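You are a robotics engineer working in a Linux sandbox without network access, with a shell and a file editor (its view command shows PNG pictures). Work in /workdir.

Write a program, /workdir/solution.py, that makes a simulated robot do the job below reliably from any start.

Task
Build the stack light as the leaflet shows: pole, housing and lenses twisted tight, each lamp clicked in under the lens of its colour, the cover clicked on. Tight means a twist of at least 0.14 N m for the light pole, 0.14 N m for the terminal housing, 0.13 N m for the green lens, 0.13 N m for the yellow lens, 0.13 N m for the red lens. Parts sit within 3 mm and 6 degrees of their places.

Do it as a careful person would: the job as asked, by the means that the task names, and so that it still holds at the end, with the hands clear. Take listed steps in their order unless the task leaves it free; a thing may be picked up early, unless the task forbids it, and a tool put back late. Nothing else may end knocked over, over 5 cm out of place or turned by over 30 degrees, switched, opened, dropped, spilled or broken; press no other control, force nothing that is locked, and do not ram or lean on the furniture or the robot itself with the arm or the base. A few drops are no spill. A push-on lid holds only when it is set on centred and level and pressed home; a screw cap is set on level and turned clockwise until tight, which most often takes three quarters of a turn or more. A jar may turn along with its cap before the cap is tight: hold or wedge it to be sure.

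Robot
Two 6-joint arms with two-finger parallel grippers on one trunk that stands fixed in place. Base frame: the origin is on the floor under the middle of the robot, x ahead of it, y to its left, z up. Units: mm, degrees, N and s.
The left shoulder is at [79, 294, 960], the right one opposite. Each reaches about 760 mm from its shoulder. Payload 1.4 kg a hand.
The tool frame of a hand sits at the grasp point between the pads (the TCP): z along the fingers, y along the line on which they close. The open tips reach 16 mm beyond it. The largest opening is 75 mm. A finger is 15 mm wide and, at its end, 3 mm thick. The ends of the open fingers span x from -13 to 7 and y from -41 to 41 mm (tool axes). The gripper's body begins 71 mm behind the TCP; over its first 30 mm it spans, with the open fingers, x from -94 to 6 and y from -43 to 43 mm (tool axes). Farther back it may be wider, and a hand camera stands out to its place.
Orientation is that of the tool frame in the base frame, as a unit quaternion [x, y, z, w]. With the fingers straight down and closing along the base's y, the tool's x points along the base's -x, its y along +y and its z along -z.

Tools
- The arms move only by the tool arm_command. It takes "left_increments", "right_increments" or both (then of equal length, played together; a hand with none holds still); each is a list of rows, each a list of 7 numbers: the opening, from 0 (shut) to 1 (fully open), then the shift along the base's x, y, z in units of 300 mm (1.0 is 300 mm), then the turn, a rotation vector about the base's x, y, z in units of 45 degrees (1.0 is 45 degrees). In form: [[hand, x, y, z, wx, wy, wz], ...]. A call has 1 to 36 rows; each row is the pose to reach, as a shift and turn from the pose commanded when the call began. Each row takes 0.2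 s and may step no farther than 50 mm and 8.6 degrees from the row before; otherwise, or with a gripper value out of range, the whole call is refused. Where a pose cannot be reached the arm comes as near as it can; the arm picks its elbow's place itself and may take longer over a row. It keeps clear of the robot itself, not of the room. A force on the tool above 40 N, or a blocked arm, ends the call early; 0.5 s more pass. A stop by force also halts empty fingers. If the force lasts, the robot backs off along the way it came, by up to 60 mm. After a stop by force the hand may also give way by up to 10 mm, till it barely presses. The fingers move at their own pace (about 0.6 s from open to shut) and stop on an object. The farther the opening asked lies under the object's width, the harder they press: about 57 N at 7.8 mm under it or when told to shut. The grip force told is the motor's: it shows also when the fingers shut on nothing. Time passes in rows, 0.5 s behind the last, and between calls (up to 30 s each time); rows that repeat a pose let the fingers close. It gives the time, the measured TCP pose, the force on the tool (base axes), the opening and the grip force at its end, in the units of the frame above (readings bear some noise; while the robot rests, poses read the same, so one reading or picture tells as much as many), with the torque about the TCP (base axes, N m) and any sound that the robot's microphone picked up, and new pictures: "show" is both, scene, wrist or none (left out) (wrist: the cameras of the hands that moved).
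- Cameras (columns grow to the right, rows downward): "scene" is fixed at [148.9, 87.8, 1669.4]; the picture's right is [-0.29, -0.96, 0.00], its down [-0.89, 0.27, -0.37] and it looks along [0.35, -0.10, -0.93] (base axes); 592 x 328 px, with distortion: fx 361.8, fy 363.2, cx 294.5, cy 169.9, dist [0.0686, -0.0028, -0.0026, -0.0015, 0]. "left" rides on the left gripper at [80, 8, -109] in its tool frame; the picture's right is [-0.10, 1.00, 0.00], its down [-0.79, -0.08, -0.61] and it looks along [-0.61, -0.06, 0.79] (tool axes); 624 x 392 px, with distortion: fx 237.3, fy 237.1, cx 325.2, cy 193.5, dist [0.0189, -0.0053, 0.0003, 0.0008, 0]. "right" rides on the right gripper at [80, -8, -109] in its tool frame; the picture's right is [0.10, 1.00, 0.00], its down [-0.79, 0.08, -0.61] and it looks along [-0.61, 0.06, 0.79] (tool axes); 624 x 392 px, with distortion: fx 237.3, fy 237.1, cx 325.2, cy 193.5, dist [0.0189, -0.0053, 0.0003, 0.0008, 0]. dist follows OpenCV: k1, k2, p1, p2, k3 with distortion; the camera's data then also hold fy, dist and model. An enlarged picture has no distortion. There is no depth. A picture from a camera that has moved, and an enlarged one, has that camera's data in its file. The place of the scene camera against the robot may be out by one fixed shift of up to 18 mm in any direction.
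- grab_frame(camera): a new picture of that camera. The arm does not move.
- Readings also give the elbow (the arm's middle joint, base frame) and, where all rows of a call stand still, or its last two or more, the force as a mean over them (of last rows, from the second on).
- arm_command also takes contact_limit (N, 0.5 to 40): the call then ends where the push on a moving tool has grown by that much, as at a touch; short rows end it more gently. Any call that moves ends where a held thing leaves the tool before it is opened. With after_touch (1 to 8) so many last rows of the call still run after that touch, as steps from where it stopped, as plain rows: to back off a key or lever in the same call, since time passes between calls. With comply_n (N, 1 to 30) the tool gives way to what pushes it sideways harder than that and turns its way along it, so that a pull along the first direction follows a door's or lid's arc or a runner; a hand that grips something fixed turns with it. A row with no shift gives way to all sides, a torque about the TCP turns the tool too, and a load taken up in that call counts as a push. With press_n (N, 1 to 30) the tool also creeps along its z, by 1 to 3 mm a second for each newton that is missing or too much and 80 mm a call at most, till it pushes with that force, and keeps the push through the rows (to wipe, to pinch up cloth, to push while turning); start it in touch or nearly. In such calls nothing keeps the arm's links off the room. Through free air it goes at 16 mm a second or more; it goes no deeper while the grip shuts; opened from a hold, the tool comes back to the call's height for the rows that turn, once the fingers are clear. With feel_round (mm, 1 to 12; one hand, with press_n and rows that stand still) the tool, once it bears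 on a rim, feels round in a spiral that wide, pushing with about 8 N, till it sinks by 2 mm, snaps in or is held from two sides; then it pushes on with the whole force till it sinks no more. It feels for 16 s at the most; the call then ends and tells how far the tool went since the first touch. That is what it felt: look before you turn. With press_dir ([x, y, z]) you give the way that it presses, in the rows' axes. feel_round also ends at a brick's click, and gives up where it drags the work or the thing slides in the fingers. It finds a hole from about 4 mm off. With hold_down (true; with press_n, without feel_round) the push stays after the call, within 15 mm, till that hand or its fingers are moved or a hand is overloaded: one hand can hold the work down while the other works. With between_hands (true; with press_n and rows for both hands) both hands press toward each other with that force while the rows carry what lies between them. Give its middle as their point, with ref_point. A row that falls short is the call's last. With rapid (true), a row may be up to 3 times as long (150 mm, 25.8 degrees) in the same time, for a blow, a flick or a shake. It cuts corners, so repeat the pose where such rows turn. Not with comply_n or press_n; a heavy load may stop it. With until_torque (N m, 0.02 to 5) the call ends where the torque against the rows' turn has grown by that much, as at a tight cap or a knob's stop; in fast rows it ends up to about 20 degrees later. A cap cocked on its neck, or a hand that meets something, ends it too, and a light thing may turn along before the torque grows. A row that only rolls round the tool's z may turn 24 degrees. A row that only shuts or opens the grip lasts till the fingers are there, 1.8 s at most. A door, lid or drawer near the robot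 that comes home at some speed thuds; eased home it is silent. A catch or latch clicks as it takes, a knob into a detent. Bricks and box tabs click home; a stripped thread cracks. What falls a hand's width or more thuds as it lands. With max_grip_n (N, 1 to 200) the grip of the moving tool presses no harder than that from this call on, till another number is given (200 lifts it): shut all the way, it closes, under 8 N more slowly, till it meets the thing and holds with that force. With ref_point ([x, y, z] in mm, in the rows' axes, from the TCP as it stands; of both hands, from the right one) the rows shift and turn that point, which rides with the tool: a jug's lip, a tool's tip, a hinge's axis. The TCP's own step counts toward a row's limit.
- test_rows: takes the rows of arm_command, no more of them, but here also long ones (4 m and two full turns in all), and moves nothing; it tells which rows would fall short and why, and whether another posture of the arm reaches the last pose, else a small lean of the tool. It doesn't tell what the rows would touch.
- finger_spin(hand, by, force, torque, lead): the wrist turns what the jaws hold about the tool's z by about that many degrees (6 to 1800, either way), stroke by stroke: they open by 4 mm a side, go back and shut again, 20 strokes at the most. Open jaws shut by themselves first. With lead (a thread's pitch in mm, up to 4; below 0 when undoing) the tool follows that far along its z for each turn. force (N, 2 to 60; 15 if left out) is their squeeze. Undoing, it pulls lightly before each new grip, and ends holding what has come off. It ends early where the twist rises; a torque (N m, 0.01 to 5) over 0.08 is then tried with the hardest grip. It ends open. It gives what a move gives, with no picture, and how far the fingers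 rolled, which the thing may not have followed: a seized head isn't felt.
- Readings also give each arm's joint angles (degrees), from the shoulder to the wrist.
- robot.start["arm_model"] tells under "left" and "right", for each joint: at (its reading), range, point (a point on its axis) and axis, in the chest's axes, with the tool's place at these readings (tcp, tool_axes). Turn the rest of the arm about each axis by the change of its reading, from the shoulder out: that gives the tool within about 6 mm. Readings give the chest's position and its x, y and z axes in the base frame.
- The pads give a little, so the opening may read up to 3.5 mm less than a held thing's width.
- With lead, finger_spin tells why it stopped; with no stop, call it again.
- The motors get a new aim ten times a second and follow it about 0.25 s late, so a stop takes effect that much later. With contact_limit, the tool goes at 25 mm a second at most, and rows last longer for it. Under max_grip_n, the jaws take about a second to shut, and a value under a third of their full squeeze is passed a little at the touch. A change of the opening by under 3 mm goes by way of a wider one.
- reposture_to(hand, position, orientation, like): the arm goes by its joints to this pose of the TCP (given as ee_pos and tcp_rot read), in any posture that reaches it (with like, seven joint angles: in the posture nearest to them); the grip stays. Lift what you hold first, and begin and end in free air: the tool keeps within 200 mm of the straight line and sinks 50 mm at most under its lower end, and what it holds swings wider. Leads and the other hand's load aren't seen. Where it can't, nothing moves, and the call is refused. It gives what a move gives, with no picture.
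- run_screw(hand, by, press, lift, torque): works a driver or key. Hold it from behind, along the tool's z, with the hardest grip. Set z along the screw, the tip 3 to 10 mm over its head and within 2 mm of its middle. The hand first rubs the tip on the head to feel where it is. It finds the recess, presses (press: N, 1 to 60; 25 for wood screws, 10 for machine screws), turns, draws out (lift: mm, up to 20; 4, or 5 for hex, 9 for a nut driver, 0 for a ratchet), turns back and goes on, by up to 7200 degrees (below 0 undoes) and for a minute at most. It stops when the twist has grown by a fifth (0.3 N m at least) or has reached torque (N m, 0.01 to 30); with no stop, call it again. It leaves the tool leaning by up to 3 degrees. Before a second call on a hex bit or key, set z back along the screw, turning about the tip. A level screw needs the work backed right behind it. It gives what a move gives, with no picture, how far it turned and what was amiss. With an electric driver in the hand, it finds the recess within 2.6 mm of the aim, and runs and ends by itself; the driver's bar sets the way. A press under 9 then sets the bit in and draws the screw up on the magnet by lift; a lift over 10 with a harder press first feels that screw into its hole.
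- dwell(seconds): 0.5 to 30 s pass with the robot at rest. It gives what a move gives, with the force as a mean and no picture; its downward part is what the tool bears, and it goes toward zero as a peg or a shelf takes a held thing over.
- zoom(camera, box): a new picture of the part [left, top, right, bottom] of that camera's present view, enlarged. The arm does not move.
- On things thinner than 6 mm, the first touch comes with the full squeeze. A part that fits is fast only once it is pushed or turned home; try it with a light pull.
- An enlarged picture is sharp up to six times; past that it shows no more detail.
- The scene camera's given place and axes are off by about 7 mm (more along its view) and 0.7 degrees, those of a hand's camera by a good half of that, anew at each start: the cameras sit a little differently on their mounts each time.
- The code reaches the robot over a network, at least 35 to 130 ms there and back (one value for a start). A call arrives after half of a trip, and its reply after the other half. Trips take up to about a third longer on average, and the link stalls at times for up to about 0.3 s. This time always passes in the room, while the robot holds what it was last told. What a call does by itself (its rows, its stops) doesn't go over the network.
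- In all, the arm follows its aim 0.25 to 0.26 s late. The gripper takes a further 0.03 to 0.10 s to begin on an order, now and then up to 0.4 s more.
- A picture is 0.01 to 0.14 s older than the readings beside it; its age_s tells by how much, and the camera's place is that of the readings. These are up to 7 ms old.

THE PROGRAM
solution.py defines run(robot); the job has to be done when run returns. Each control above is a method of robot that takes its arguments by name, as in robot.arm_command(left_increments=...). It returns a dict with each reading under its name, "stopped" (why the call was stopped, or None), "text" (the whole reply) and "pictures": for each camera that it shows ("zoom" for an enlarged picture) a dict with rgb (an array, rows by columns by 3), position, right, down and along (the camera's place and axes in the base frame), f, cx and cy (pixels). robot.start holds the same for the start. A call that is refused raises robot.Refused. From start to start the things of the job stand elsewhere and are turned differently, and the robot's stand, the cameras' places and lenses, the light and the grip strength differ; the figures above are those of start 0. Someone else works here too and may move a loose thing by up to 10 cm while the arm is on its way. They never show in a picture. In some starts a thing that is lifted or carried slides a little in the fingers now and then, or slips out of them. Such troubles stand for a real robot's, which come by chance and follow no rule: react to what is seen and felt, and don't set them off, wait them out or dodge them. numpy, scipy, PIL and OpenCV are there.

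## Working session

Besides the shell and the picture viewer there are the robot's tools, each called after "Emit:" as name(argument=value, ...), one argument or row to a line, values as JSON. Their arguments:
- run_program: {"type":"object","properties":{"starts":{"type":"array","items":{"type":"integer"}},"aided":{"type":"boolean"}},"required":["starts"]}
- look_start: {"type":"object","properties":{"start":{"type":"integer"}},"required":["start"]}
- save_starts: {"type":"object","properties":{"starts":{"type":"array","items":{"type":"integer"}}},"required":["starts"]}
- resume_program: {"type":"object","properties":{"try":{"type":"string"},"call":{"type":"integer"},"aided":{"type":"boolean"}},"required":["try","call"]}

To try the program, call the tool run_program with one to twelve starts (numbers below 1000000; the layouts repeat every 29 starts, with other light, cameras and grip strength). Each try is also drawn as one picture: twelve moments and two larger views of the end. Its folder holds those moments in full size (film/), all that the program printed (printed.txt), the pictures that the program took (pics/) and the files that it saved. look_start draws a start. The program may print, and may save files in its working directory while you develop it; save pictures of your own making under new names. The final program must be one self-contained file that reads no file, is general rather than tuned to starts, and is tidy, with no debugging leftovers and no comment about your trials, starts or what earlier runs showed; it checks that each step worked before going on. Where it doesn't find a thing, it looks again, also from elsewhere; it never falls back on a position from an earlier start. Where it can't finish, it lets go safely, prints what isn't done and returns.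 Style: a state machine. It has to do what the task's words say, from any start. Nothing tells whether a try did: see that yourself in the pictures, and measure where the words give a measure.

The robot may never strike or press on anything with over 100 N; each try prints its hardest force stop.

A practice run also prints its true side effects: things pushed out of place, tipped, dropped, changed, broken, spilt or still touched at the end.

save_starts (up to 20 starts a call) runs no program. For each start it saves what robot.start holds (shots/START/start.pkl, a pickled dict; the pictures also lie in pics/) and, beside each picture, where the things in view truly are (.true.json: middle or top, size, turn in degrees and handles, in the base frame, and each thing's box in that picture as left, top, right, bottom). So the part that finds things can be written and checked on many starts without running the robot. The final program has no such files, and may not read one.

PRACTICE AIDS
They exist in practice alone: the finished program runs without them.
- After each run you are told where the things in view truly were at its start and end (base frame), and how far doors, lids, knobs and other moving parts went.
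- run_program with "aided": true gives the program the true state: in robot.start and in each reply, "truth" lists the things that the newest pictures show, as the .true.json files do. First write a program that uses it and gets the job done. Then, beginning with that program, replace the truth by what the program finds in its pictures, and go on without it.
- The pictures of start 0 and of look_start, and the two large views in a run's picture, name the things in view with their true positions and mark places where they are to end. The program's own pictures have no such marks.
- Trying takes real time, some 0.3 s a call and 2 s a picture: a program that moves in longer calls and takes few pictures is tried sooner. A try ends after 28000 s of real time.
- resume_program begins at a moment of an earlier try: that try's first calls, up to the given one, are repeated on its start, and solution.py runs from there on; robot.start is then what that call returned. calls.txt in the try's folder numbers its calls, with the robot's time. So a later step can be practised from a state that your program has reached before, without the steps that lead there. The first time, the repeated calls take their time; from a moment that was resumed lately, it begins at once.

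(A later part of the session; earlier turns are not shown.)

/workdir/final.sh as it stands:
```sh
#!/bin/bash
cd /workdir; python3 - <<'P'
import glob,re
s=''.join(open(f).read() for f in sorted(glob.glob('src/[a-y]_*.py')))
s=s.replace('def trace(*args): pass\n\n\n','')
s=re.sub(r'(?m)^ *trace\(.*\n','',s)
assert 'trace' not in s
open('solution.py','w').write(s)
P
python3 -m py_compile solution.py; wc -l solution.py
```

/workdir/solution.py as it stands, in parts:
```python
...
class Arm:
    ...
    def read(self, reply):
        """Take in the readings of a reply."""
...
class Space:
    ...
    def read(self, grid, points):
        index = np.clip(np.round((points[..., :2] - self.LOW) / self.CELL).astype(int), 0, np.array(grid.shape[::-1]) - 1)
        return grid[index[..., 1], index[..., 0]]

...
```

```bash
cd /workdir && ./final.sh; cat runs/044_*/log.txt | grep -c " DROP "; for s in 1070 1081 1084 1089 1091; do echo == $s; grep "PRINT\| DROP\|STATE pick" runs/044_start$s/log.txt | tail -n +1 | awk '{k=$0; sub(/^[0-9]+ [0-9]+s /,"",k); if (k!=l) print; l=k}' | tail -7 | cut -c1-100; done; grep refit runs/044_start1091/log.txt | head -5 | cut -c1-120; cd dev; python3 - <<'E'
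import cv2,numpy as np
ims=[cv2.imread(f'/workdir/runs/044_start{s}/film.png')[622:977,:640] for s in (1081,1084,1089,1091)]
cv2.imwrite('v.png',np.vstack([np.hstack(ims[:2]),np.hstack(ims[2:])]))
E
```

```text
2112 solution.py
24
== 1070
115 253s STATE pick P P left t25>25 [450.25  19.45 752.5    0.5    0.87   0.  ] F2 P1t90 H2 g2 G2 y1
130 285s PRINT pick (light pole): stopped in row 10 (left hand): the held thing left the tool; the c
188 446s PRINT search (light pole): a part was not found
347 988s STATE pick P g left t25>25 [465.  30. 740.   0.   0.   1.] F2 P1561t90 H2 g2 G3 y2 Y3 r9t90
372 1035s STATE pick P Y left t25>25 [495. 150. 740.   0.   0.   1.] F3 P1561t90 H2 g1 G3 y2 Y3 r9t9
395 1071s PRINT fetch (light pole): no hand can get at it
396 1079s PRINT Not done: light pole, terminal housing, green lamp, green lens, yellow lamp, yellow 
== 1081
68 137s DROP light pole 0.0
70 138s PRINT set_on (light pole): DROPPED
131 351s PRINT search (light pole): a part was not found
260 812s STATE pick P H left t25>25 [315.   0. 740.   0.   0.   1.] F3 P936t90 H2 g1 G1 y2 Y1 r2 R1 
266 829s PRINT pick (light pole): the terminal housing is gone from its place
276 863s PRINT fetch (light pole): no hand can get at it
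277 871s PRINT Not done: light pole, terminal housing, green lamp, green lens, yellow lamp, yellow l
== 1084
351 759s STATE pick H H left t25>25 None F4 P4 H3 g6 G5 y5 Y5 r4t90 R3 C4
481 1023s STATE pick g g left t41>41 None F4 P4 H4 g6 G5 y5 Y5 r4t90 R3 C4
517 1098s STATE pick G G right t59>59 [435. -15. 740.   0.   0.   1.] F5 P5 H5 g5 G5 y5 Y5 r4t90 R3 
551 1165s DROP green lens 0.0
553 1167s PRINT pick (green lens): DROPPED
570 1195s PRINT fetch (green lens): no hand can get at it
649 1371s PRINT Not done: green lens, yellow lamp, yellow lens, red lamp, red lens, top cover
== 1089
455 980s STATE pick G G right t59>59 [435.  15. 740.   0.   0.   1.] F4 P4 H4 g4 G5 y4 Y2 r5 R4 C3
489 1052s DROP green lens 0.0
491 1054s PRINT pick (green lens): DROPPED
509 1084s PRINT fetch (green lens): no hand can get at it
523 1115s STATE pick G C left t25>25 [375.  60. 740.   0.   0.   1.] F4 P4 H4 g4 G7t180 y5 Y2 r5 R4 
551 1167s PRINT fetch (green lens): no hand can get at it
625 1321s PRINT Not done: green lens, yellow lamp, yellow lens, red lamp, red lens, top cover
== 1091
249 752s PRINT pick (light pole): the light pole is gone from its place
268 820s STATE pick P P left t25>25 [270.  194.5 752.5  -0.   -1.    0. ] F1 P6t106 H1 g1 G1 y1 Y1 r
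272 832s PRINT pick (light pole): the light pole is gone from its place
319 1000s PRINT search (light pole): a part was not found
333 1048s STATE pick P P right t25>25 [390.   60.5 752.5   0.    1.    0. ] F2 P8t106 H1 g1 G1 y2 Y2
337 1061s PRINT pick (light pole): the light pole is gone from its place
337 1061s PRINT Not done: light pole, terminal housing, green lamp, green lens, yellow lamp, yellow 
57 140s refit [0.96 0.04 0.   0.   0.02 0.   0.03 0.02 0.04 0.01 0.03 0.03 0.01 0.01]
83 197s refit [0.94 0.05 0.   0.01 0.01 0.   0.   0.   0.   0.   0.02 0.05 0.01 0.  ]
124 313s refit [0.01 0.   0.   0.   0.   0.02 0.04 0.   0.   0.   0.01 0.   0.   0.08]
167 459s refit [0.   0.   0.   0.   0.   0.   0.03 0.06 0.   0.01 0.01 0.01 0.04 0.04]
178 486s refit [0.01 0.01 0.6  0.04 0.   0.   0.   0.04 0.05 0.   0.   0.   0.02 0.6 ]
```

View /workdir/dev/v.png

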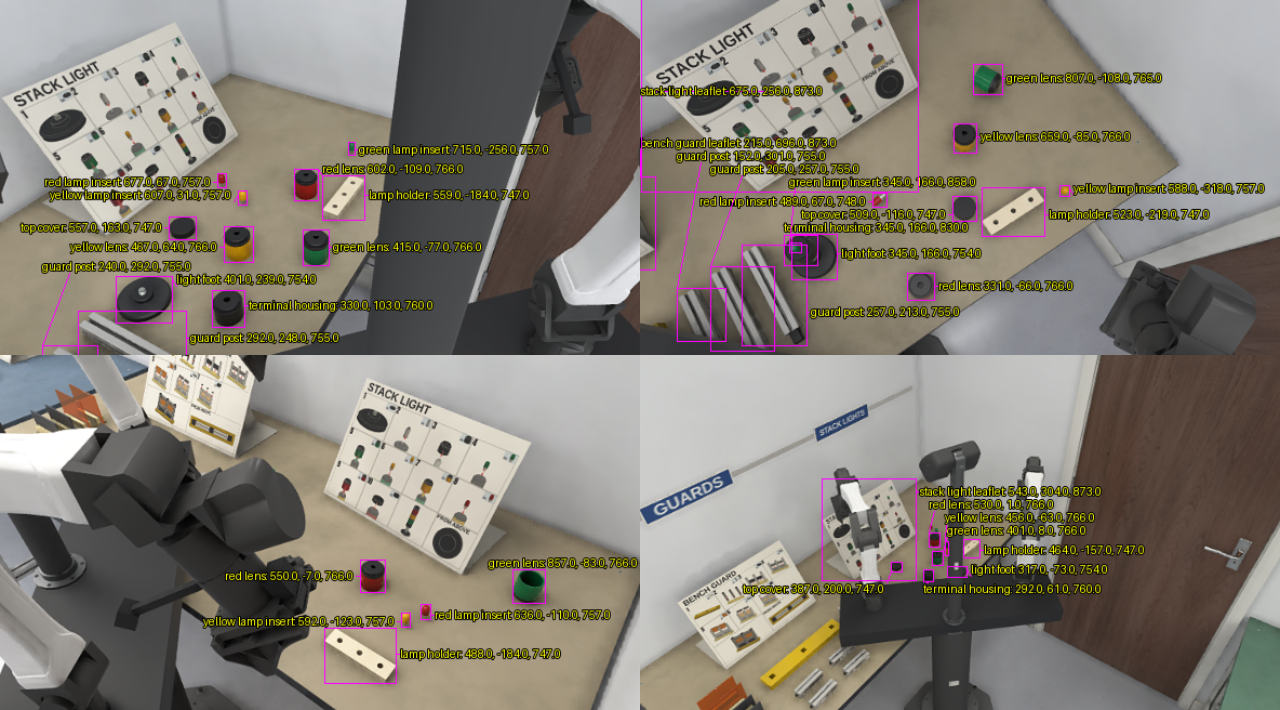

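```bash
cd /workdir; cat final.sh; ls src; wc -l src/*.py solution.py; ./final.sh; python -c "import ast;ast.parse(open('solution.py').read())"; ls runs | tail -3
```

```text
#!/bin/bash
cd /workdir; python3 - <<'P'
import glob,re
s=''.join(open(f).read() for f in sorted(glob.glob('src/[a-y]_*.py')))
s=s.replace('def trace(*args): pass\n\n\n','')
s=re.sub(r'(?m)^ *trace\(.*\n','',s)
assert 'trace' not in s
open('solution.py','w').write(s)
P
python3 -m py_compile solution.py; wc -l solution.py
a_geom.py
b_vision.py
c_arm.py
d_fit.py
e_rig.py
f_space.py
g_plan.py
h_job.py
   170 src/a_geom.py
   319 src/b_vision.py
   300 src/c_arm.py
    98 src/d_fit.py
   400 src/e_rig.py
    60 src/f_space.py
   331 src/g_plan.py
   452 src/h_job.py
  2112 solution.py
  4242 total
2112 solution.py
044_start1086
044_start1089
044_start1091
```

```bash
cd /workdir; sed -n 1,490p solution.py
```

```text
"""Builds the stack light with two arms.

The hands' cameras find the parts and keep a running estimate of where they and the soft arms truly are.
One hand sets each part on while the other watches from the side. The state machine is Job, at the end:

    survey -> plan -> fetch -> pick -> set_on -> twist or press -> plan -> ... -> finish
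                                    -> set_down -> plan
    plan -> search, if a part is missing; any setback -> recover -> plan, then put_back if a part is still held

Units are mm, degrees, N and N m. A pose is a 4 x 4 matrix in the base frame.
"""
import contextlib
import copy
import functools
import itertools
from collections import namedtuple

import cv2
import numpy as np
from scipy.spatial import ConvexHull
from scipy.spatial.transform import Rotation

# ---------------------------------------------------------------- geometry

UP = np.array([0.0, 0.0, 1.0])
SIDE = {"left": 1, "right": -1}


def rot(vector):
    """The rotation matrix of a rotation vector."""
    return cv2.Rodrigues(np.radians(np.array(vector, float)))[0]


def rotvec(matrix):
    return np.degrees(Rotation.from_matrix(matrix[:3, :3]).as_rotvec())


def pose(matrix, place):
    out = np.eye(4)
    out[:3, :3], out[:3, 3] = matrix, place
    return out


def inverse(frame):
    return pose(frame[:3, :3].T, -frame[:3, :3].T @ frame[:3, 3])


def apply(frame, points):
    return np.asarray(points) @ frame[:3, :3].T + frame[:3, 3]


def shifted(frame, shift):
    return pose(frame[:3, :3], frame[:3, 3] + shift)


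def turned(frame, vector, about):
    """The pose turned by a rotation vector about a point."""
    turn = rot(vector)
    return pose(turn, about - turn @ about) @ frame


def unit(vector):
    return vector / (np.linalg.norm(vector, axis=-1, keepdims=True) + 1e-12)


def turn_between(a, b):
    """The shortest rotation vector that takes direction a to direction b."""
    normal = np.cross(a, b)
    return unit(normal) * np.degrees(np.arctan2(np.linalg.norm(normal), a @ b))


def heading(vector):
    return np.degrees(np.arctan2(vector[1], vector[0]))


def level(angle):
    """The level unit vector with this heading."""
    return np.array([np.cos(np.radians(angle)), np.sin(np.radians(angle)), 0.0])


def lies(axis):
    return abs(axis[2]) < 0.5


def wrap(angle):
    return (angle + 180) % 360 - 180


def attitude(yaw, tilt):
    """Tool axes with level jaws, the fingers leaning from straight down toward the heading yaw."""
    return rot([0, 0, yaw]) @ rot([0, 180 - tilt, 0])


def box(xs, ys, zs):
    return np.array(list(itertools.product(xs, ys, zs)), float)


def lattice(low, high, step=1):
    """A grid of points in a plane, as rows by columns by two."""
    return np.stack(np.meshgrid(np.arange(low[0], high[0], step), np.arange(low[1], high[1], step)), -1)


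def apart(a, b):
    """The level distance between points."""
    return np.linalg.norm(np.asarray(a)[..., :2] - np.asarray(b)[..., :2], axis=-1)


# -------------------------------------------------------------- kinematics

REST_ANGLES = np.array([0.0, 0, 90, 0, 90, 0])


class Chain:
    """The six joints of one arm, taken from the robot's own arm model."""

    def __init__(self, start, hand):
        model = start["arm_model"][hand]
        chest = pose(np.array(start["chest axes"]).T, start["chest position"])
        joints = [i for i, (low, high) in enumerate(model["range"]) if high > low]
        self.low, self.high = np.array(model["range"])[joints].T
        points, axes, moved = [], [], chest
        for i, rest in zip(joints, REST_ANGLES):
            point, axis = np.array(model["point"][i]), unit(np.array(model["axis"][i]))
            points.append(apply(moved, point))
            axes.append(moved[:3, :3] @ axis)
            moved = moved @ turned(np.eye(4), axis * (rest - model["at"][i]), point)
        self.points, self.axes = np.array(points), np.round(axes)
        tool = moved @ pose(np.array(model["tool_axes"]).T, model["tcp"])
        self.tool = pose(np.round(tool[:3, :3]), tool[:3, 3])
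        self.base = self.points[0] * [1, 1, 0]
        self.twists = np.zeros((6, 4, 4))
        self.twists[:, :3, :3] = np.cross(np.eye(3), self.axes[:, None])
        self.twists[:, :3, 3] = np.cross(self.points, self.axes)

    def frames(self, q):
        """How each link has moved from its place at the rest angles, in one posture or in each of many."""
        steps = (np.eye(4) + np.sin(angle) * twist + (1 - np.cos(angle)) * (twist @ twist)
                 for angle, twist in zip(np.radians(q - REST_ANGLES).T[..., None, None], self.twists))
        return np.array(list(itertools.accumulate(steps, np.matmul)))

    def forward(self, q):
        return self.frames(q)[-1] @ self.tool

    def levers(self, q, at=None):
        """How a point (the TCP if none is given) moves with each joint, in mm for each radian."""
        frames = self.frames(q)
        twists = frames @ self.twists @ np.linalg.inv(frames)
        at = (frames[-1] @ self.tool)[:3, 3] if at is None else at
        return np.einsum("jab,...b->...ja", twists[:, :3, :3], at) + twists[:, :3, 3]

    def solve(self, tool):
        """The elbow-up joint angles for a tool pose, whatever their limits; None if out of reach."""
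        base, shoulder, elbow, pitch, yaw, roll = self.points
        link = tool @ inverse(self.tool)
        wrist = apply(link, [yaw[0], yaw[1], roll[2]]) - base
        swing = heading(wrist)
        turn = rot([0, 0, -swing]) @ link[:3, :3]
        dip = np.arctan2(-turn[2, 0], turn[0, 0])
        sideways = np.degrees(np.arcsin(np.clip(turn[1, 0], -1, 1)))
        spin = np.degrees(np.arctan2(-turn[1, 2], turn[1, 1]))
        out = np.hypot(*wrist[:2]) - (shoulder - base)[0] - (yaw - pitch)[0] * np.cos(dip)
        high = wrist[2] - (shoulder - base)[2] + (yaw - pitch)[0] * np.sin(dip)
        upper, fore, span = np.linalg.norm(elbow - shoulder), np.linalg.norm(pitch - elbow), np.hypot(out, high)
        if not abs(upper - fore) < span < upper + fore:
            return None
        bend = np.arccos((span ** 2 - upper ** 2 - fore ** 2) / (2 * upper * fore))
        lean = np.degrees(np.arctan2(out, high) - np.arctan2(fore * np.sin(bend), upper + fore * np.cos(bend)))
        fold = np.degrees(bend + np.arcsin((pitch - elbow)[2] / fore))
        return np.array([swing * self.axes[0, 2], lean, fold, np.degrees(dip) + 90 - lean - fold,
                         90 + sideways * self.axes[4, 2], spin * self.axes[5, 0]])


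# ------------------------------------------------------------------ shapes

TABLE_Z = 740.0
TABLE, BLACK, HOLE, STEEL, BEIGE, GREEN, YELLOW, RED, OTHER, HIDDEN = range(10)
COLOURS = np.array([[160, 148, 122], [48, 48, 50], [12, 12, 12], [160, 160, 162], [150, 140, 120],
                    [30, 105, 60], [205, 150, 20], [150, 32, 30], [0, 0, 0], [0, 0, 0]], float)
TINTS = {"green": GREEN, "yellow": YELLOW, "red": RED}


def stud(z, face):
    return [(5.8, z, face), (5.8, z + 7, STEEL), (5, z + 7, STEEL), (5, z + 9, STEEL), (0, z + 9, STEEL)]


def neck(z):
    return [(25.05, z, BLACK), (21.4, z, BLACK), (21.4, z + 4.4, BLACK), (20.2, z + 6, BLACK),
            (5.6, z + 6, BLACK), (0, z + 6, HOLE)]


def lamp_profile(tint):
    return [(5.1, 0, BEIGE), (5.1, 9, BEIGE), (7.85, 9, BEIGE), (7.85, 12, BEIGE), (7.85, 27, tint),
            (6.05, 30.6, tint), (3.9, 32.5, tint), (2.1, 33.5, tint), (0, 34, tint)]


class Part:
    """A part of the kit: a solid of revolution, in rows of radius, height and the material up to that corner.

    When home, its underside lies overlap mm below the top of the part under it. The fingertips hold it
    at grip_height. Its holder is None on the table, else the arm that grips it or the part that it sits on.
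    """

    def __init__(self, name, profile, weight, grip_height, under=None, overlap=0, torque=None):
        self.name, self.weight, self.grip_height = name, weight, grip_height
        self.under, self.overlap, self.torque = under, overlap, torque
        self.profile = np.array([(0, 0, BLACK)] + profile, float)
        self.radius, self.height = self.profile[:, :2].max(0)
        self.width = 2 * self.profile[self.profile[:, 1] > grip_height, 0].max()
        shoulder = self.profile[self.profile[:, 0] > self.radius - 20, 1].max()
        self.drums = {(self.radius, shoulder), (self.width / 2, self.height)}  # cylinders that together enclose it
        self.storey = under.storey + under.height - overlap if under else 0
        self.found = self.sought = self.fast = False
        self.holder = None

    def middle(self, base, axis):
        return base + axis * self.height / 2

    def stature(self, axis):
        """How high its middle is over the table when it rests there with this axis."""
        return self.radius if lies(axis) else self.height / 2

    def resting(self, spot, axis):
        """Its place when it rests on the table with its middle over a spot."""
        return np.r_[spot[:2], TABLE_Z + self.stature(axis)] - axis * self.height / 2, axis


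def kit():
    """The parts in the order in which the leaflet builds them."""
    foot = Part("light foot", [(45, 0, BLACK), (45, 9, BLACK), (42, 12, BLACK), (17, 12, BLACK), (17, 19, BLACK),
                               (16, 20, BLACK)] + stud(20, BLACK), 6.5, 14.5)
    pole = Part("light pole", [(12.5, 0, STEEL), (12.5, 50, STEEL)] + stud(50, STEEL), 0.8, 22, foot, 9, 0.14)
    parts = [foot, pole, Part("terminal housing", [(25.05, 0, BLACK)] + neck(34), 0.7, 12, pole, 9, 0.14)]
    for colour, tint in TINTS.items():
        parts += [Part(colour + " lamp", lamp_profile(tint), 0.1, 17, parts[-1], 9),
                  Part(colour + " lens", [(25.05, 0, tint), (25.05, 40, tint)] + neck(46), 0.7, 18, parts[-1], 6, 0.13)]
    cover = [(25.05, 0, BLACK), (25.05, 14, BLACK), (24.2, 15, BLACK), (0, 15, BLACK)]
    return parts + [Part("top cover", cover, 0.2, 4, parts[-1], 6)]


LYING = [level(angle) for angle in range(0, 360, 30)]
RESTS = [UP, -UP] + LYING  # the axes that a fallen part may have
FULL_OPENING = 75.0
TIP = np.array([0, 0, 15])  # between the fingertips, in tool axes

# A finger in tool axes, with y counted outward from its pad: its outline, and two hulls that fill it.
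FINGER_OUTLINE = np.array([(-35, 0.7, -18.8), (-6.7, -0.2, 15), (5.3, 0, 16.4), (7.4, 2, 14.1),
                           (8.6, 6.2, -14.7), (9.2, 20.1, -49.4)])
FINGER_WAIST = [(8.6, 6.2, -14.7), (8.6, 0.3, -14.7), (-31.6, 0.6, -14.7), (-31.6, 6.2, -14.7)]
FINGER_HULLS = [np.array(FINGER_WAIST + [(-6.7, -0.2, 15), (-6.7, 2, 15), (5.3, 0, 16.4), (7.4, 2, 14.1)]),
                np.array(FINGER_WAIST + [(9.3, 22, -53), (10, 24, -72), (10, 1, -72), (-80, 1, -72),
                                         (-80, 24, -72)])]
PALM = box((-94, 11), (-45, 45), (-135, -64))


def nominal_mount(hand):
    """Where a hand's camera is meant to sit in the tool frame."""
    side = SIDE[hand]
    return pose(rot([0, 0, 90 + 5.6 * side]) @ rot([-37.75, 0, 0]), [80.2, 7.85 * side, -109])


def opening_for(width):
    return min(width + 30, FULL_OPENING)


def hand_hulls(opening):
    """Convex point sets that make up a gripper, in tool axes."""
    return [PALM] + [(hull + [0, opening / 2, 0]) * [1, side, 1] for hull in FINGER_HULLS for side in (-1, 1)]


# ------------------------------------------------------------------ vision


def tones(rgb):
    """Log brightness and two log colour ratios, which shading hardly changes."""
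    log = np.log(np.asarray(rgb, np.float32) + 20)
    return np.stack([log.mean(-1), 1.5 * (log[..., 0] - log[..., 1]),
                     1.5 * (log[..., :2].mean(-1) - log[..., 2])], -1)


TONES = tones(COLOURS)


def sample(image, pixels, method=cv2.INTER_LINEAR):
    pixels = pixels.astype(np.float32)
    return cv2.remap(image, pixels[..., 0], pixels[..., 1], method, borderMode=cv2.BORDER_REPLICATE)


def grown(mask, radius):
    """A mask widened by so many pixels, or narrowed if that is below 0."""
    disc = cv2.getStructuringElement(cv2.MORPH_ELLIPSE, (2 * abs(radius) + 1,) * 2)
    return (cv2.dilate if radius > 0 else cv2.erode)(mask.astype(np.uint8), disc) > 0


def inset(mask):
    """How many pixels each pixel lies inside a mask."""
    return cv2.distanceTransform(mask.astype(np.uint8), cv2.DIST_L2, cv2.DIST_MASK_PRECISE)


class View:
    """A picture without distortion, with its pinhole model."""

    def __init__(self, rgb, focal, centre):
        self.rgb, self.focal, self.centre = rgb.astype(np.float32), focal, centre
        self.size = np.array(rgb.shape[1::-1])
        self.tones = tones(cv2.GaussianBlur(self.rgb, (0, 0), 0.8))
        self.light = cv2.GaussianBlur((self.rgb / 255) ** 2.2, (0, 0), 0.6)

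    @classmethod
    def of(cls, picture, gains):
        rgb, focal, cx, cy = picture["rgb"], picture["f"], picture["cx"], picture["cy"]
        if picture.get("dist") is not None:
            real, ideal = (np.array([[focal, 0, cx], [0, fy, cy], [0, 0, 1]]) for fy in (picture["fy"], focal))
            grid = cv2.initUndistortRectifyMap(real, np.array(picture["dist"]), None, ideal, rgb.shape[1::-1],
                                               cv2.CV_32FC2)[0]
            rgb = sample(rgb, grid, cv2.INTER_CUBIC)
        return cls(rgb * gains, focal, np.array([cx, cy]) - 0.5)

    def materials(self):
        """What each pixel seems to be made of."""
        bright, red, yellow = np.moveaxis(self.tones - TONES[TABLE], -1, 0)
        tests = {GREEN: red < -0.35, RED: red > 0.65, YELLOW: yellow > 0.45,
                 TABLE: (abs(red) < 0.06) & (abs(yellow) < 0.06) & (abs(bright + 0.22) < 0.45),
                 BLACK: bright < -0.42, STEEL: (yellow < -0.06) & (bright < 0.55)}
        return np.select(list(tests.values()), list(tests), OTHER).astype(np.uint8)

    def halved(self):
        small = cv2.resize(self.rgb, None, fx=0.5, fy=0.5, interpolation=cv2.INTER_AREA)
        return View(small, self.focal / 2, (self.centre - 0.5) / 2)

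    def pixels(self, points):
        return points[..., :2] / points[..., 2:] * self.focal + self.centre

    def rays(self, pixels):
        return np.concatenate([(pixels - self.centre) / self.focal, np.ones(pixels.shape[:-1] + (1,))], -1)

    def contains(self, pixels, margin=5):
        return (pixels > margin).all(-1) & (pixels < self.size - 1 - margin).all(-1)


def hit_solid(profile, base, axis, rays):
    """The depth at which rays from the origin meet a solid of revolution, and the material there."""
    depth, material = np.full(len(rays), np.inf), np.zeros(len(rays), int)
    radius, height = profile[:, :2].max(0)
    middle, length = base + axis * height / 2, (rays * rays).sum(1)
    near = middle @ middle - (rays @ middle) ** 2 / length < radius ** 2 + height ** 2 / 4 + 1
    if near.any():
        z0, dz = -base @ axis, (rays[near] @ axis)[:, None]
        a, b, c = length[near, None] - dz ** 2, -(rays[near] @ base)[:, None] - z0 * dz, base @ base - z0 ** 2
        (r1, h1), (r2, h2) = profile[:-1, :2].T, profile[1:, :2].T
        with np.errstate(all="ignore"):
            slope = (r2 - r1) / (h2 - h1)
            r0 = r1 + slope * (z0 - h1)
            qa, qb, qc = a - (slope * dz) ** 2, b - r0 * slope * dz, c - r0 ** 2
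            t = np.where(h1 == h2, (h1 - z0) / dz, (-qb - np.sqrt(qb * qb - qa * qc)) / qa)
            z, r = z0 + t * dz, np.sqrt(a * t * t + 2 * b * t + c)
            met = np.where(h1 == h2, (r - r1) * (r - r2) <= 0, (z >= h1) & (z <= h2)) & (t > 0)
        t = np.where(met, t, np.inf)
        depth[near], material[near] = t.min(1), profile[1:, 2][t.argmin(1)]
    return depth, material


def hit_hull(planes, rays):
    """The depth at which rays from the origin meet a convex body."""
    slope = rays @ planes[:, :3].T
    with np.errstate(all="ignore"):
        t = -planes[:, 3] / slope
    enter, leave = np.where(slope < 0, t, 0).max(1), np.where(slope > 0, t, np.inf).min(1)
    return np.where(enter < leave, enter, np.inf)


def contours(profile, base, axis, step):
    """Points and tangents of a solid's silhouette and colour borders, as seen from the origin."""
    height = -base @ axis
    toward = -base - height * axis
    distance, e1 = np.linalg.norm(toward), unit(toward)
    e2 = np.cross(axis, e1)
    run = np.diff(profile[:, :2], axis=0)
    offset = -run[:, 1] * profile[:-1, 0] - run[:, 0] * (height - profile[:-1, 1])
    points, tangents = [], []
    for i, (radius, z, material) in enumerate(profile[1:-1], 1):
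        angle = np.linspace(-np.pi, np.pi, int(2 * np.pi * radius / step) + 4, endpoint=False)
        below, above = (run[k, 1] * distance * np.cos(angle) + offset[k] > 0 for k in (i - 1, i))
        angle = angle[(below != above) | (below & (material != profile[i + 1, 2]))][:, None]
        points.append(base + axis * z + radius * (np.cos(angle) * e1 + np.sin(angle) * e2))
        tangents.append(np.cos(angle) * e2 - np.sin(angle) * e1)
        count = int(np.hypot(*run[i]) / step + 0.7)
        if count and abs(offset[i]) < run[i, 1] * distance:
            cosine = -offset[i] / (run[i, 1] * distance)
            along = profile[i, :2] + run[i] * (np.arange(count)[:, None] + 0.5) / count
            for side in (-1, 1):
                out = cosine * e1 + side * np.sqrt(1 - cosine ** 2) * e2
                points.append(base + along[:, 1:] * axis + along[:, :1] * out)
                tangents.append(np.tile(run[i, 0] * out + run[i, 1] * axis, (count, 1)))
    return np.vstack(points), np.vstack(tangents)


class Edges:
    """Points on model edges with their pixels and normals, and the change of tone expected across each."""

    def __init__(self, view, points, tangents):
        keep = (points[:, 2] > 20) & view.contains(view.pixels(points))
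        self.view, self.points, self.pixels = view, points[keep], view.pixels(points[keep])
        self.normals = unit(1e3 * (view.pixels(self.points + 1e-3 * tangents[keep]) - self.pixels)[:, ::-1] * [1, -1])
        self.change, self.shiny = np.tile(TONES[TABLE] - TONES[BLACK], (len(self), 1)), np.zeros(len(self), bool)

    def __len__(self):
        return len(self.points)

    def keep(self, chosen):
        self.points, self.pixels, self.normals = self.points[chosen], self.pixels[chosen], self.normals[chosen]
        self.change, self.shiny = self.change[chosen], self.shiny[chosen]

    def density(self):
        """How many pixels make a millimetre."""
        return self.view.focal / self.points[:, 2].mean()

    def slopes(self):
        """How far each edge moves along its normal when its point moves."""
        sink = -(self.normals * self.points[:, :2]).sum(1) / self.points[:, 2]
        return np.c_[self.normals, sink] * self.view.focal / self.points[:, 2:]

    def merit(self, steps, some=slice(None)):
        """How well steps of tone suit the edges. Between pale things hue counts most; metal may mirror anything."""
        sharpness = self.shiny[some] * 0.8 * np.tanh(np.linalg.norm(steps, axis=2) / 0.25)
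        stress = np.where(abs(self.change[some, :1]) < 0.25, [0.25, 1, 1], 1)
        steps, change = steps * stress, self.change[some] * stress
        size = np.linalg.norm(change, axis=1)
        along = (steps * change).sum(2) / size
        agreement = np.tanh(1.8 * along / size) * np.clip(along / (np.linalg.norm(steps, axis=2) + 0.02), 0, 1)
        return np.maximum(agreement, sharpness)

    def support(self, shifts):
        """For each shift of the whole outline, how well it lies on fitting edges."""
        some = slice(0, None, 1 + len(self) // 150)
        pixels, across = self.pixels[some] + shifts[:, None], 1.5 * self.normals[some]
        steps = sample(self.view.tones, pixels + across) - sample(self.view.tones, pixels - across)
        return self.merit(steps, some).mean(1)

    def locate(self, reach):
        """How far along its normal each edge really lies, and how much to trust that (0 if not found)."""
        places = np.arange(-reach - 3, reach + 3.01, 0.5)
        line = self.pixels[:, None] + self.normals[:, None] * places[:, None]
        rows, tone = np.arange(len(self)), sample(self.view.tones, line).swapaxes(0, 1)
        merit = self.merit(tone[9:-3] - tone[3:-9]).T
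        best = (merit * np.exp(-0.5 * (places[6:-6] / (reach + 1)) ** 2)).argmax(1)
        light = sample(self.view.light, line, cv2.INTER_CUBIC)[rows[:, None], best[:, None] + np.arange(13)]
        before, after = light[:, 2], light[:, 10]
        rise = ((light[:, 2:] - light[:, :-2]) * (after - before)[:, None]).sum(2)
        peak = rise[:, 1:-1].argmax(1) + 1
        a, b, c = rise[rows, peak - 1], rise[rows, peak], rise[rows, peak + 1]
        glare = 0.2 * (after - before).sum(1) / ((after + before).sum(1) + 1e-3)
        offset = places[best + peak + 1] + 0.25 * (a - c) / np.minimum(a - 2 * b + c, -1e-12) + glare
        found = (merit[rows, best] > 0.2) & (b >= a) & (b >= c)
        contrast = merit[rows, best] * np.linalg.norm(self.change, axis=1)
        return np.where(found, offset, 0), found * np.clip(contrast / 0.6, 0.2, 1)


class Scene:
    """Solids of revolution (profile, base, axis) before a camera, and convex bodies that may hide them."""

    def __init__(self, solids, bodies):
        self.solids, self.bodies = solids, [ConvexHull(points).equations for points in bodies]

    def cast(self, rays):
        """The depth and material of what each ray meets first."""
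        shape, rays = rays.shape[:-1], rays.reshape(-1, 3)
        depth, material = np.full(len(rays), np.inf), np.full(len(rays), TABLE)
        hits = [hit_solid(*solid, rays) for solid in self.solids]
        for hit, kind in hits + [(hit_hull(planes, rays), HIDDEN) for planes in self.bodies]:
            material = np.where(hit < depth, kind, material)
            depth = np.minimum(hit, depth)
        return depth.reshape(shape), material.reshape(shape)

    def mask(self, view):
        """The pixels that show any of it."""
        depth = self.cast(view.rays(lattice((1, 1), view.size, 3)))[0]
        return sample(np.isfinite(depth).astype(np.float32), (lattice((0, 0), view.size) - 1) / 3) > 0

    def edges(self, view, solid):
        """The edges of a solid that should show clearly in the view."""
        profile, base, axis = solid
        edges = Edges(view, *contours(profile, base, axis, 2.5 * max(base[2], 80) / view.focal))
        if len(edges):
            across = edges.pixels + edges.normals * np.array([-2, -0.15, 0.15, 2])[:, None, None]
            depth, kind = self.cast(view.rays(across))
            edges.change, edges.shiny = TONES[kind[2]] - TONES[kind[1]], np.isin(kind, (STEEL, BEIGE)).any(0)
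            edges.keep((abs(depth[1:3].min(0) - edges.points[:, 2]) < 5) & (kind[0] == kind[1]) & (kind[2] == kind[3])
                       & (kind != HIDDEN).all(0) & (np.linalg.norm(edges.change, axis=1) > 0.15))
        return edges
```

```bash
cd /workdir; sed -n 490,890p solution.py
```

```text
# -------------------------------------------------------------------- arms

STIFFNESS = np.array([1.4, 1.4, 1.4, 0.175, 0.175, 0.175])  # N m for each degree that a joint lags
FRICTION = np.array([0.5, 0.4, 0.38, 0.97, 1.0, 1.0])  # degrees of lag before an unloaded joint follows
BINDING = np.array([0, 0.135, 0.125, 0.28, 0.28, 0])  # what each N m of load adds to that
DROOP = np.array([0, 0.033, 0.025, 0.16, 0.16, 0])  # degrees that a freed joint sinks for each N m of load
PLAY = np.array([0.15, 0, 0, 0.15, 0.15, 0.1])  # degrees of backlash each way
SHAKE = np.array([0.45, 1.4, -1.05, 1.15, 1.0, 0.9])  # each joint's share in a shake that frees them all
SHOULDER, WRIST = np.array([0, 1, 0, 0, 0, 0]), np.array([0, 0, 0, 1, 1, 0])
LINK_MASSES = np.array([1.47, 0.98, 0.47, 0.4, 0.7])  # kg
LINK_MIDDLES = [(80, 1092), (203, 1254), (399, 1323), (434, 1284), (465, 1284)]  # x and z at the rest angles
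HEAVY = 3  # N of load from which a leaning wrist sags
TUCK = np.array([0, -0.7, 0, 1.7, 0, 0])  # joint turns that bring the fingers a degree nearer to straight down
HOVER = 70  # mm over a grip at which a hand arrives and leaves
STRETCHED = 50  # degrees of elbow bend under which the arm swings on after a move
SLACK = 0.11  # degrees of joint error that change with every move

# What is learnt of an arm from its pictures: the expected values and their spreads.
ARM_ERRORS = {
    "offset": ([0] * 6, [0.5, 0.6, 0.7, 2.4, 1.8, 2.2]),
    "gain": ([0] * 6, [0.15, 0.3, 0.3, 0.5, 0.3, 0.15]),
    "flex": ([0.08, 0.08, 0.08, 0.6, 0.6, 0.5], [0.02, 0.04, 0.05, 0.3, 0.3, 0.3]),
    "slack": ([0] * 6, [SLACK] * 6),
    "stand": ([0, 0, 0, 0, -1], [15, 5, 5, 0.25, 0.5]),
    "mount": ([0] * 6, [2.7, 2.7, 5.5, 0.35, 0.35, 0.35]),
}


class Setback(Exception):
    """A step did not go as planned."""


class Belief:
    """A Gaussian estimate of named blocks of numbers."""

    def __init__(self):
        self.mean, self.cov, self.slots = np.zeros(0), np.zeros((0, 0)), {}

    def __getitem__(self, name):
        return self.mean[self.slots[name]]

    def reset(self, name, value, spread):
        """Start a block afresh, with one deviation for each of its numbers."""
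        if name not in self.slots:
            self.slots[name] = slice(len(self.mean), len(self.mean) + len(value))
            self.mean, self.cov = np.pad(self.mean, (0, len(value))), np.pad(self.cov, (0, len(value)))
        self.fade(name, 0.0)
        self.mean[self.slots[name]] = value
        self.loosen(name, spread)

    def fade(self, name, share):
        slot = self.slots[name]
        self.mean[slot] *= share
        self.cov[:, slot] *= share
        self.cov.T[:, slot] *= share

    def loosen(self, name, spread):
        """Add doubt: one deviation for each number, or rows of deviations that go together."""
        rows = np.diag(spread) if np.ndim(spread) == 1 else spread
        self.cov[self.slots[name], self.slots[name]] += rows.T @ rows

    def saved(self):
        return self.mean.copy(), self.cov.copy()

    def restore(self, saved):
        self.mean, self.cov = (each.copy() for each in saved)

    def slopes(self, function):
        """The derivative of a function that reads this belief."""
        now, columns = function(), []
        for i in range(len(self.mean)):
            self.mean[i] += 1e-4
            columns.append((function() - now) / 1e-4)
            self.mean[i] -= 1e-4
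        return np.array(columns).T

    def learn(self, misses):
        """Update so that misses(), in units of their noise, become small; a few of them may be false."""
        prior = self.mean.copy()
        for scale in (30, 10, 4, 2):
            slopes, miss = self.slopes(misses), misses()
            link = self.cov @ slopes.T
            gain = link @ np.linalg.inv(slopes @ link + np.diag((1 + (miss / scale) ** 2) ** 2 * scale / 2))
            self.mean = prior + gain @ (slopes @ (self.mean - prior) - miss)
        self.cov -= gain @ link.T


class Arm:
    """One arm: its readings, the estimate of where it truly is, and motion that allows for its soft joints.

    A posture is a set of true joint angles; q is what the motors read.
    """

    def __init__(self, rig, hand):
        self.rig, self.hand, self.chain, self.belief = rig, hand, Chain(rig.robot.start, hand), rig.belief
        for name, (value, spread) in ARM_ERRORS.items():
            self.belief.reset((hand, name), value, spread)
        self.q = self.load = self.force = self.torque = self.opening = None
        self.play, self.press, self.gains = np.zeros(6), 0.0, np.ones(3)
        self.read(rig.robot.start)
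        self.aim, self.grip = self.q.copy(), FULL_OPENING
        self.belief.learn(lambda: (self.tool() - self.chain.forward(self.q))[:3, 3] / 6)

    def read(self, reply):
        """Take in the readings of a reply."""
        def value(name):
            return np.array(reply[f"{self.hand}_{name}"], float)
        q = np.delete(value("joint angles"), 2)
        slopes, miss = np.radians(self.chain.levers(q)), value("ee_pos") - self.chain.forward(q)[:3, 3]
        q += slopes @ np.linalg.solve(slopes.T @ slopes + 4 * np.eye(3), miss)
        if self.q is not None:
            self.play = np.clip(self.play - 0.6 * (q - self.q), -PLAY, PLAY)
            self.unsettle(np.exp(-abs(q - self.q) / 4 - abs(q - self.q).max() / 40))
        self.q, self.load = q, self.loads(q)
        self.force, self.torque, self.opening = value("contact_force"), value("wrist_torque"), float(value("opening"))

    def unsettle(self, share):
        """Keep only this share of what is known of the small errors that change with every move."""
        self.belief.fade((self.hand, "slack"), share)
        self.belief.loosen((self.hand, "slack"), np.full(6, SLACK) * np.sqrt(1 - share ** 2))

    def strain(self):
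        """Allow for the links bending under a contact that has just begun or ended."""
        self.belief.loosen((self.hand, "slack"), np.full(6, 1.5 * SLACK))

    def loads(self, q):
        """The torques on the joints from the arm's weight and from its push."""
        middles = [apply(frame, [x, self.chain.base[1], z]) for frame, (x, z) in zip(self.chain.frames(q)[1:], LINK_MIDDLES)]
        levers = np.tril(self.chain.levers(q, np.array(middles))[..., 2], 1)
        return (self.press * self.chain.levers(q)[:, 2] - 9.81 * LINK_MASSES @ levers) / 1000

    def error(self, q, load):
        """How far the joints truly stand from the readings q."""
        offset, gain, flex, slack = (self.belief[self.hand, name] for name in ("offset", "gain", "flex", "slack"))
        return offset + slack + self.play + gain * np.radians(q - [25, 35, 70, 60, 90, 0]) + flex * load

    def posture(self):
        return self.q + self.error(self.q, self.load)

    def stand(self):
        """How the whole arm is shifted and tipped against its model."""
        x, y, z, roll, pitch = self.belief[self.hand, "stand"]
        return shifted(turned(np.eye(4), [roll, pitch, 0], self.chain.points[0]), [x, y, z])

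    def tool(self, posture=None):
        """Where the tool truly is, now or in a given posture."""
        return self.stand() @ self.chain.forward(self.posture() if posture is None else posture)

    def mount(self):
        change = self.belief[self.hand, "mount"]
        return nominal_mount(self.hand) @ pose(rot(change[3:]), change[:3])

    def camera(self):
        return self.tool() @ self.mount()

    def bearing(self, place):
        return heading(place - self.chain.base)

    def solve(self, tool, margin=0.0):
        """The posture for a tool pose; None if it lies within margin degrees of a limit or a straight elbow."""
        posture = self.chain.solve(inverse(self.stand()) @ tool)
        if posture is None:
            return None
        q = posture - self.error(self.q, self.load)
        return posture if min((q - self.chain.low).min(), (self.chain.high - q).min(), q[2] - 18) > margin else None

    def friction(self):
        return FRICTION + BINDING * abs(self.load)

    def aim_for(self, posture):
        """The motors' aims that hold a posture while the tool pushes down with the present press."""
        guess = posture - self.error(self.q, self.load)
        load, bracing = self.loads(guess), -self.press * self.chain.levers(posture)[:, 2] / 1000 / STIFFNESS
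        if self.press > 0:
            bracing += np.clip(bracing, -self.friction(), self.friction())
        return posture - self.error(guess, load) - DROOP * load + bracing

    def send(self, aims):
        """Give the motors these aims, one a row."""
        rows = []
        for aim in aims:
            aim = np.clip(aim, self.chain.low + 0.3, self.chain.high - 0.3)
            aim[2] = max(aim[2], 16)
            last = rows[-1] if rows else self.aim
            step = inverse(self.chain.forward(last)) @ self.chain.forward(aim)
            count = 1 + int(max(np.linalg.norm(step[:3, 3]) / 46, np.linalg.norm(rotvec(step)) / 8.2))
            rows += list(np.linspace(last, aim, count + 1)[1:])
        for first in range(0, len(rows), 36):
            start, increments = self.chain.forward(self.aim), []
            for goal in self.chain.forward(np.array(rows[first:first + 36])):
                increments.append(np.r_[self.grip / FULL_OPENING, (goal - start)[:3, 3] / 300,
                                        rotvec(goal @ inverse(start)) / 45].tolist())
            reply = self.rig.call("arm_command", **{self.hand + "_increments": increments})
            self.aim = rows[first + len(increments) - 1]
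            if reply["stopped"] or "out of reach" in reply["text"]:
                self.rig.regain(self)
                raise Setback(reply["stopped"] or "a pose was out of reach")
        if self.q[2] < STRETCHED:
            self.come_to_rest()

    def come_to_rest(self):
        for _ in range(6):
            before = self.q
            self.rig.call("dwell", seconds=0.5)
            if abs(self.q - before).max() < 0.15:
                break

    def follow(self, path):
        """Run on from the first posture of a path, one a row, leading each joint by what its friction makes it lag."""
        aims, lead = [], self.aim - self.aim_for(path[0])
        for last, posture in zip(path, path[1:]):
            limit = 0.9 * (FRICTION + BINDING * abs(self.loads(posture)))
            lead = np.clip(lead + 4 * (posture - last), -limit, limit)
            aims.append(self.aim_for(posture) + lead)
        relief = 0.75 * (self.press < -HEAVY) * BINDING * self.loads(path[-1])  # friction bears some of a heavy load
        self.send(aims + [aims[-1], self.aim_for(path[-1]) + relief])

    def run_through(self, postures, speed):
        """Follow the way through some postures at speed mm a row, with gentle ends."""
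        postures = np.array([self.posture()] + list(postures))
        strides = np.linalg.norm(np.diff(self.chain.forward(postures)[:, :3, 3], axis=0), axis=1)
        swings = abs(np.diff(postures, axis=0)) / [5, 5, 5, 7, 7, 8]
        rows = np.r_[0, np.cumsum(np.maximum(strides / speed, swings.max(1)) + 1e-6)]
        steps = np.arange(3 + int(rows[-1]))
        times = np.r_[0, np.cumsum(np.minimum(np.minimum(steps, steps[::-1]) + 0.5, 2.5))]
        self.follow(np.array([np.interp(times * rows[-1] / times[-1], rows, joint) for joint in postures.T]).T)

    def need(self, tool):
        posture = self.solve(tool, -1.5)
        if posture is None:
            raise Setback("a pose is out of reach")
        return posture

    def line(self, goal):
        """The postures on the straight way to a nearby pose."""
        start = self.tool()
        turn, shift = rotvec(goal @ inverse(start)), (goal - start)[:3, 3]
        return [self.need(shifted(turned(start, turn * share, start[:3, 3]), shift * share))
                for share in np.linspace(0.2, 1, 5)]

    def move(self, goal, speed=10):
        self.run_through(self.line(goal), speed)

    def above(self, tool):
        """The pose a little above another, leaning away from the base as far as the joints demand."""
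        for lean in (0, 8, 16, 24):
            raised = shifted(turned(tool, level(self.bearing(tool[:3, 3]) - 90) * lean, tool[:3, 3]), UP * HOVER)
            if self.solve(raised, 1) is not None:
                break
        return raised

    def withdraw(self, weight=0.0):
        """Draw the hand up, with a load of this weight; a heavy one ends hanging under the wrist, to ease it."""
        self.press = -weight
        way = self.line(self.above(self.tool()))
        tilt = 180 - way[-1][1:4].sum()
        if weight > HEAVY and tilt > 35:
            way.append(way[-1] + (tilt - 30) * TUCK)
        self.run_through(way, 12)

    def shake(self, aim, size=0.45, joints=1):
        """Shake the motors' aims and let the shake die away, so that the joints slip free and end at the aim."""
        swings = [(-1) ** k * (np.sign(SHAKE) * self.friction() + SHAKE * beyond)
                  for k, beyond in enumerate(np.arange(size, -0.3, -0.12))]
        self.send([aim + swing * joints for swing in swings for _ in range(2)] + [aim])

    def settle(self, posture, tolerance, joints=1):
        """Bring the tool within tolerance mm of where it is in a nearby posture, as far as a few tries allow."""
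        aim = self.aim_for(posture)
        for _ in range(4):
            if np.linalg.norm((self.tool() - self.tool(posture))[:3, 3]) < tolerance:
                break
            self.shake(aim, joints=joints)
            aim += 0.4 * joints * np.clip(posture - self.posture(), -1, 1)

    def bear(self, press):
        """Change the downward push of the tool; below 0 it carries a weight."""
        posture, self.press = self.posture(), press
        self.send(np.linspace(self.aim, self.aim_for(posture), 4)[1:])
        self.strain()

    def push(self, force):
        """Press down for a moment."""
        posture, self.press = self.posture(), force
        pushing, self.press = self.aim_for(posture), 0.0
        ramp = list(np.linspace(self.aim_for(posture), pushing, 3 + int(force / 3)))
        self.send(ramp + [pushing] + ramp[::-1])
        self.strain()

        self.grip = opening
        self.send([self.aim] * 4)
        self.strain()

    def let_go(self):
        self.bear(0)
        self.set_grip(opening_for(self.opening))


# ----------------------------------------------------------------- sensing


class Fit:
    """One Kalman update of the belief from the edges in a view.

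    state() gives six numbers for each thing in the view; outline(view) gives, by index, a thing's
    edges and how they move with its six numbers.
    """
    MATCH = 0.45

    def __init__(self, belief, state, outline):
        self.belief, self.outline, self.prior = belief, outline, belief.mean.copy()
        self.slopes = belief.slopes(state)
        self.link = belief.cov @ self.slopes.T
        self.spread = self.slopes @ self.link
        self.evidence = {}
        self.moved = self.gain = self.doubt = None
        self.solve()

    def solve(self):
        size = len(self.spread)
        weight, pull = np.zeros((size, size)), np.zeros(size)
        for k, (block, vector) in self.evidence.items():
            weight[6 * k:6 * k + 6, 6 * k:6 * k + 6], pull[6 * k:6 * k + 6] = block, vector
        shrink = np.linalg.inv(np.eye(size) + weight @ self.spread)
        self.belief.mean = self.prior + self.link @ shrink @ pull
        self.moved, self.gain = (self.spread @ shrink @ pull).reshape(-1, 6), shrink @ weight
        self.doubt = self.spread - self.spread @ self.gain @ self.spread

    def weigh(self, k, edges, slopes, offsets, weights, bias):
        """Note the evidence of one outline, which as a whole may be swollen, scaled or shifted by about bias pixels."""
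        spokes = edges.pixels - edges.pixels.mean(0)
        scale = (edges.normals * spokes).sum(1) / np.linalg.norm(spokes, axis=1).mean()
        scale *= max(1, 0.5 * edges.density())
        design = np.c_[slopes, np.sign(edges.change[:, 0]), scale, edges.normals]
        normal = (design.T * weights) @ design + np.diag([0] * 6 + [bias ** -2] * 4)
        pull = (design.T * weights) @ offsets
        drop = normal[:6, 6:] @ np.linalg.inv(normal[6:, 6:])
        self.evidence[k] = normal[:6, :6] - drop @ normal[6:, :6], pull[:6] - drop @ pull[6:]

    def blur(self, k, slopes):
        """How many pixels a thing's edges may still be off."""
        doubt = self.doubt[6 * k:6 * k + 6, 6 * k:6 * k + 6]
        return np.sqrt(max(((slopes @ doubt) * slopes).sum(1).max(), 0))

    def catch(self, view):
        """Slide each uncertain outline over the view, clearest first; returns those that match nowhere."""
        missing, outlines = set(), self.outline(view)
        for k in sorted(outlines, key=lambda k: -np.linalg.norm(outlines[k][0].change, axis=1).sum()):
            if k not in outlines or self.blur(k, outlines[k][1]) < 1.5:
                continue
            edges, slopes = outlines[k]
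            blur = self.blur(k, slopes)
            span = np.arange(-int(min(3 * blur, 45)), int(min(3 * blur, 45)) + 1, 1.0)
            shifts = np.stack(np.meshgrid(span, span), -1).reshape(-1, 2)
            support = edges.support(shifts) - 0.015 * (shifts ** 2).sum(1) / blur ** 2
            if support.max() < 0.25:
                missing.add(k)
                continue
            offsets = edges.normals @ shifts[support.argmax()] + slopes @ self.moved[k]
            self.weigh(k, edges, slopes, offsets, np.full(len(edges), 1 / len(edges)), 1.0)
            self.solve()
            outlines = self.outline(view)
        return missing

    def refine(self, view, reach, skip):
        """Pull the outlines onto the edges within reach pixels; returns the share of each that then fits."""
        found = {}
        for k, (edges, slopes) in self.outline(view).items():
            offsets, trust = edges.locate(reach)
            found[k] = edges, slopes, offsets + slopes @ self.moved[k], trust
        for scale in (reach / 2, reach / 3, reach / 4):
            self.evidence = {}
            for k, (edges, slopes, offsets, trust) in found.items():
                if k not in skip:
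                    weights = trust ** 2 / (1 + ((offsets - slopes @ self.moved[k]) / scale) ** 2)
                    self.weigh(k, edges, slopes, offsets, weights * min(1, 100 / len(edges)) / (reach / 4) ** 2, 0.2)
            self.solve()
        scores = {}
        for k, (edges, slopes, offsets, trust) in found.items():
            fits = (trust > 0) & (abs(offsets - slopes @ self.moved[k]) < max(1, 0.35 * edges.density()))
            scores[k] = np.average(fits, weights=np.minimum(np.linalg.norm(edges.change, axis=1), 0.7))
        return scores

    def run(self, view):
        views = [view]
        while views[0].focal > 420:
            views.insert(0, views[0].halved())
        skip = self.catch(views[0])
        for picture, reach in [(views[0], 5), (views[0], 4)] + [(each, 3) for each in views] + [(view, 2)]:
            scores = self.refine(picture, reach, skip)
        scores = self.refine(view, 2, {k for k, score in scores.items() if score < self.MATCH})
        self.belief.cov -= self.link @ self.gain @ self.link.T
        self.belief.cov = (self.belief.cov + self.belief.cov.T) / 2
        return scores


Sighting = namedtuple("Sighting", "score shot part pixel radius middle axis")
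```

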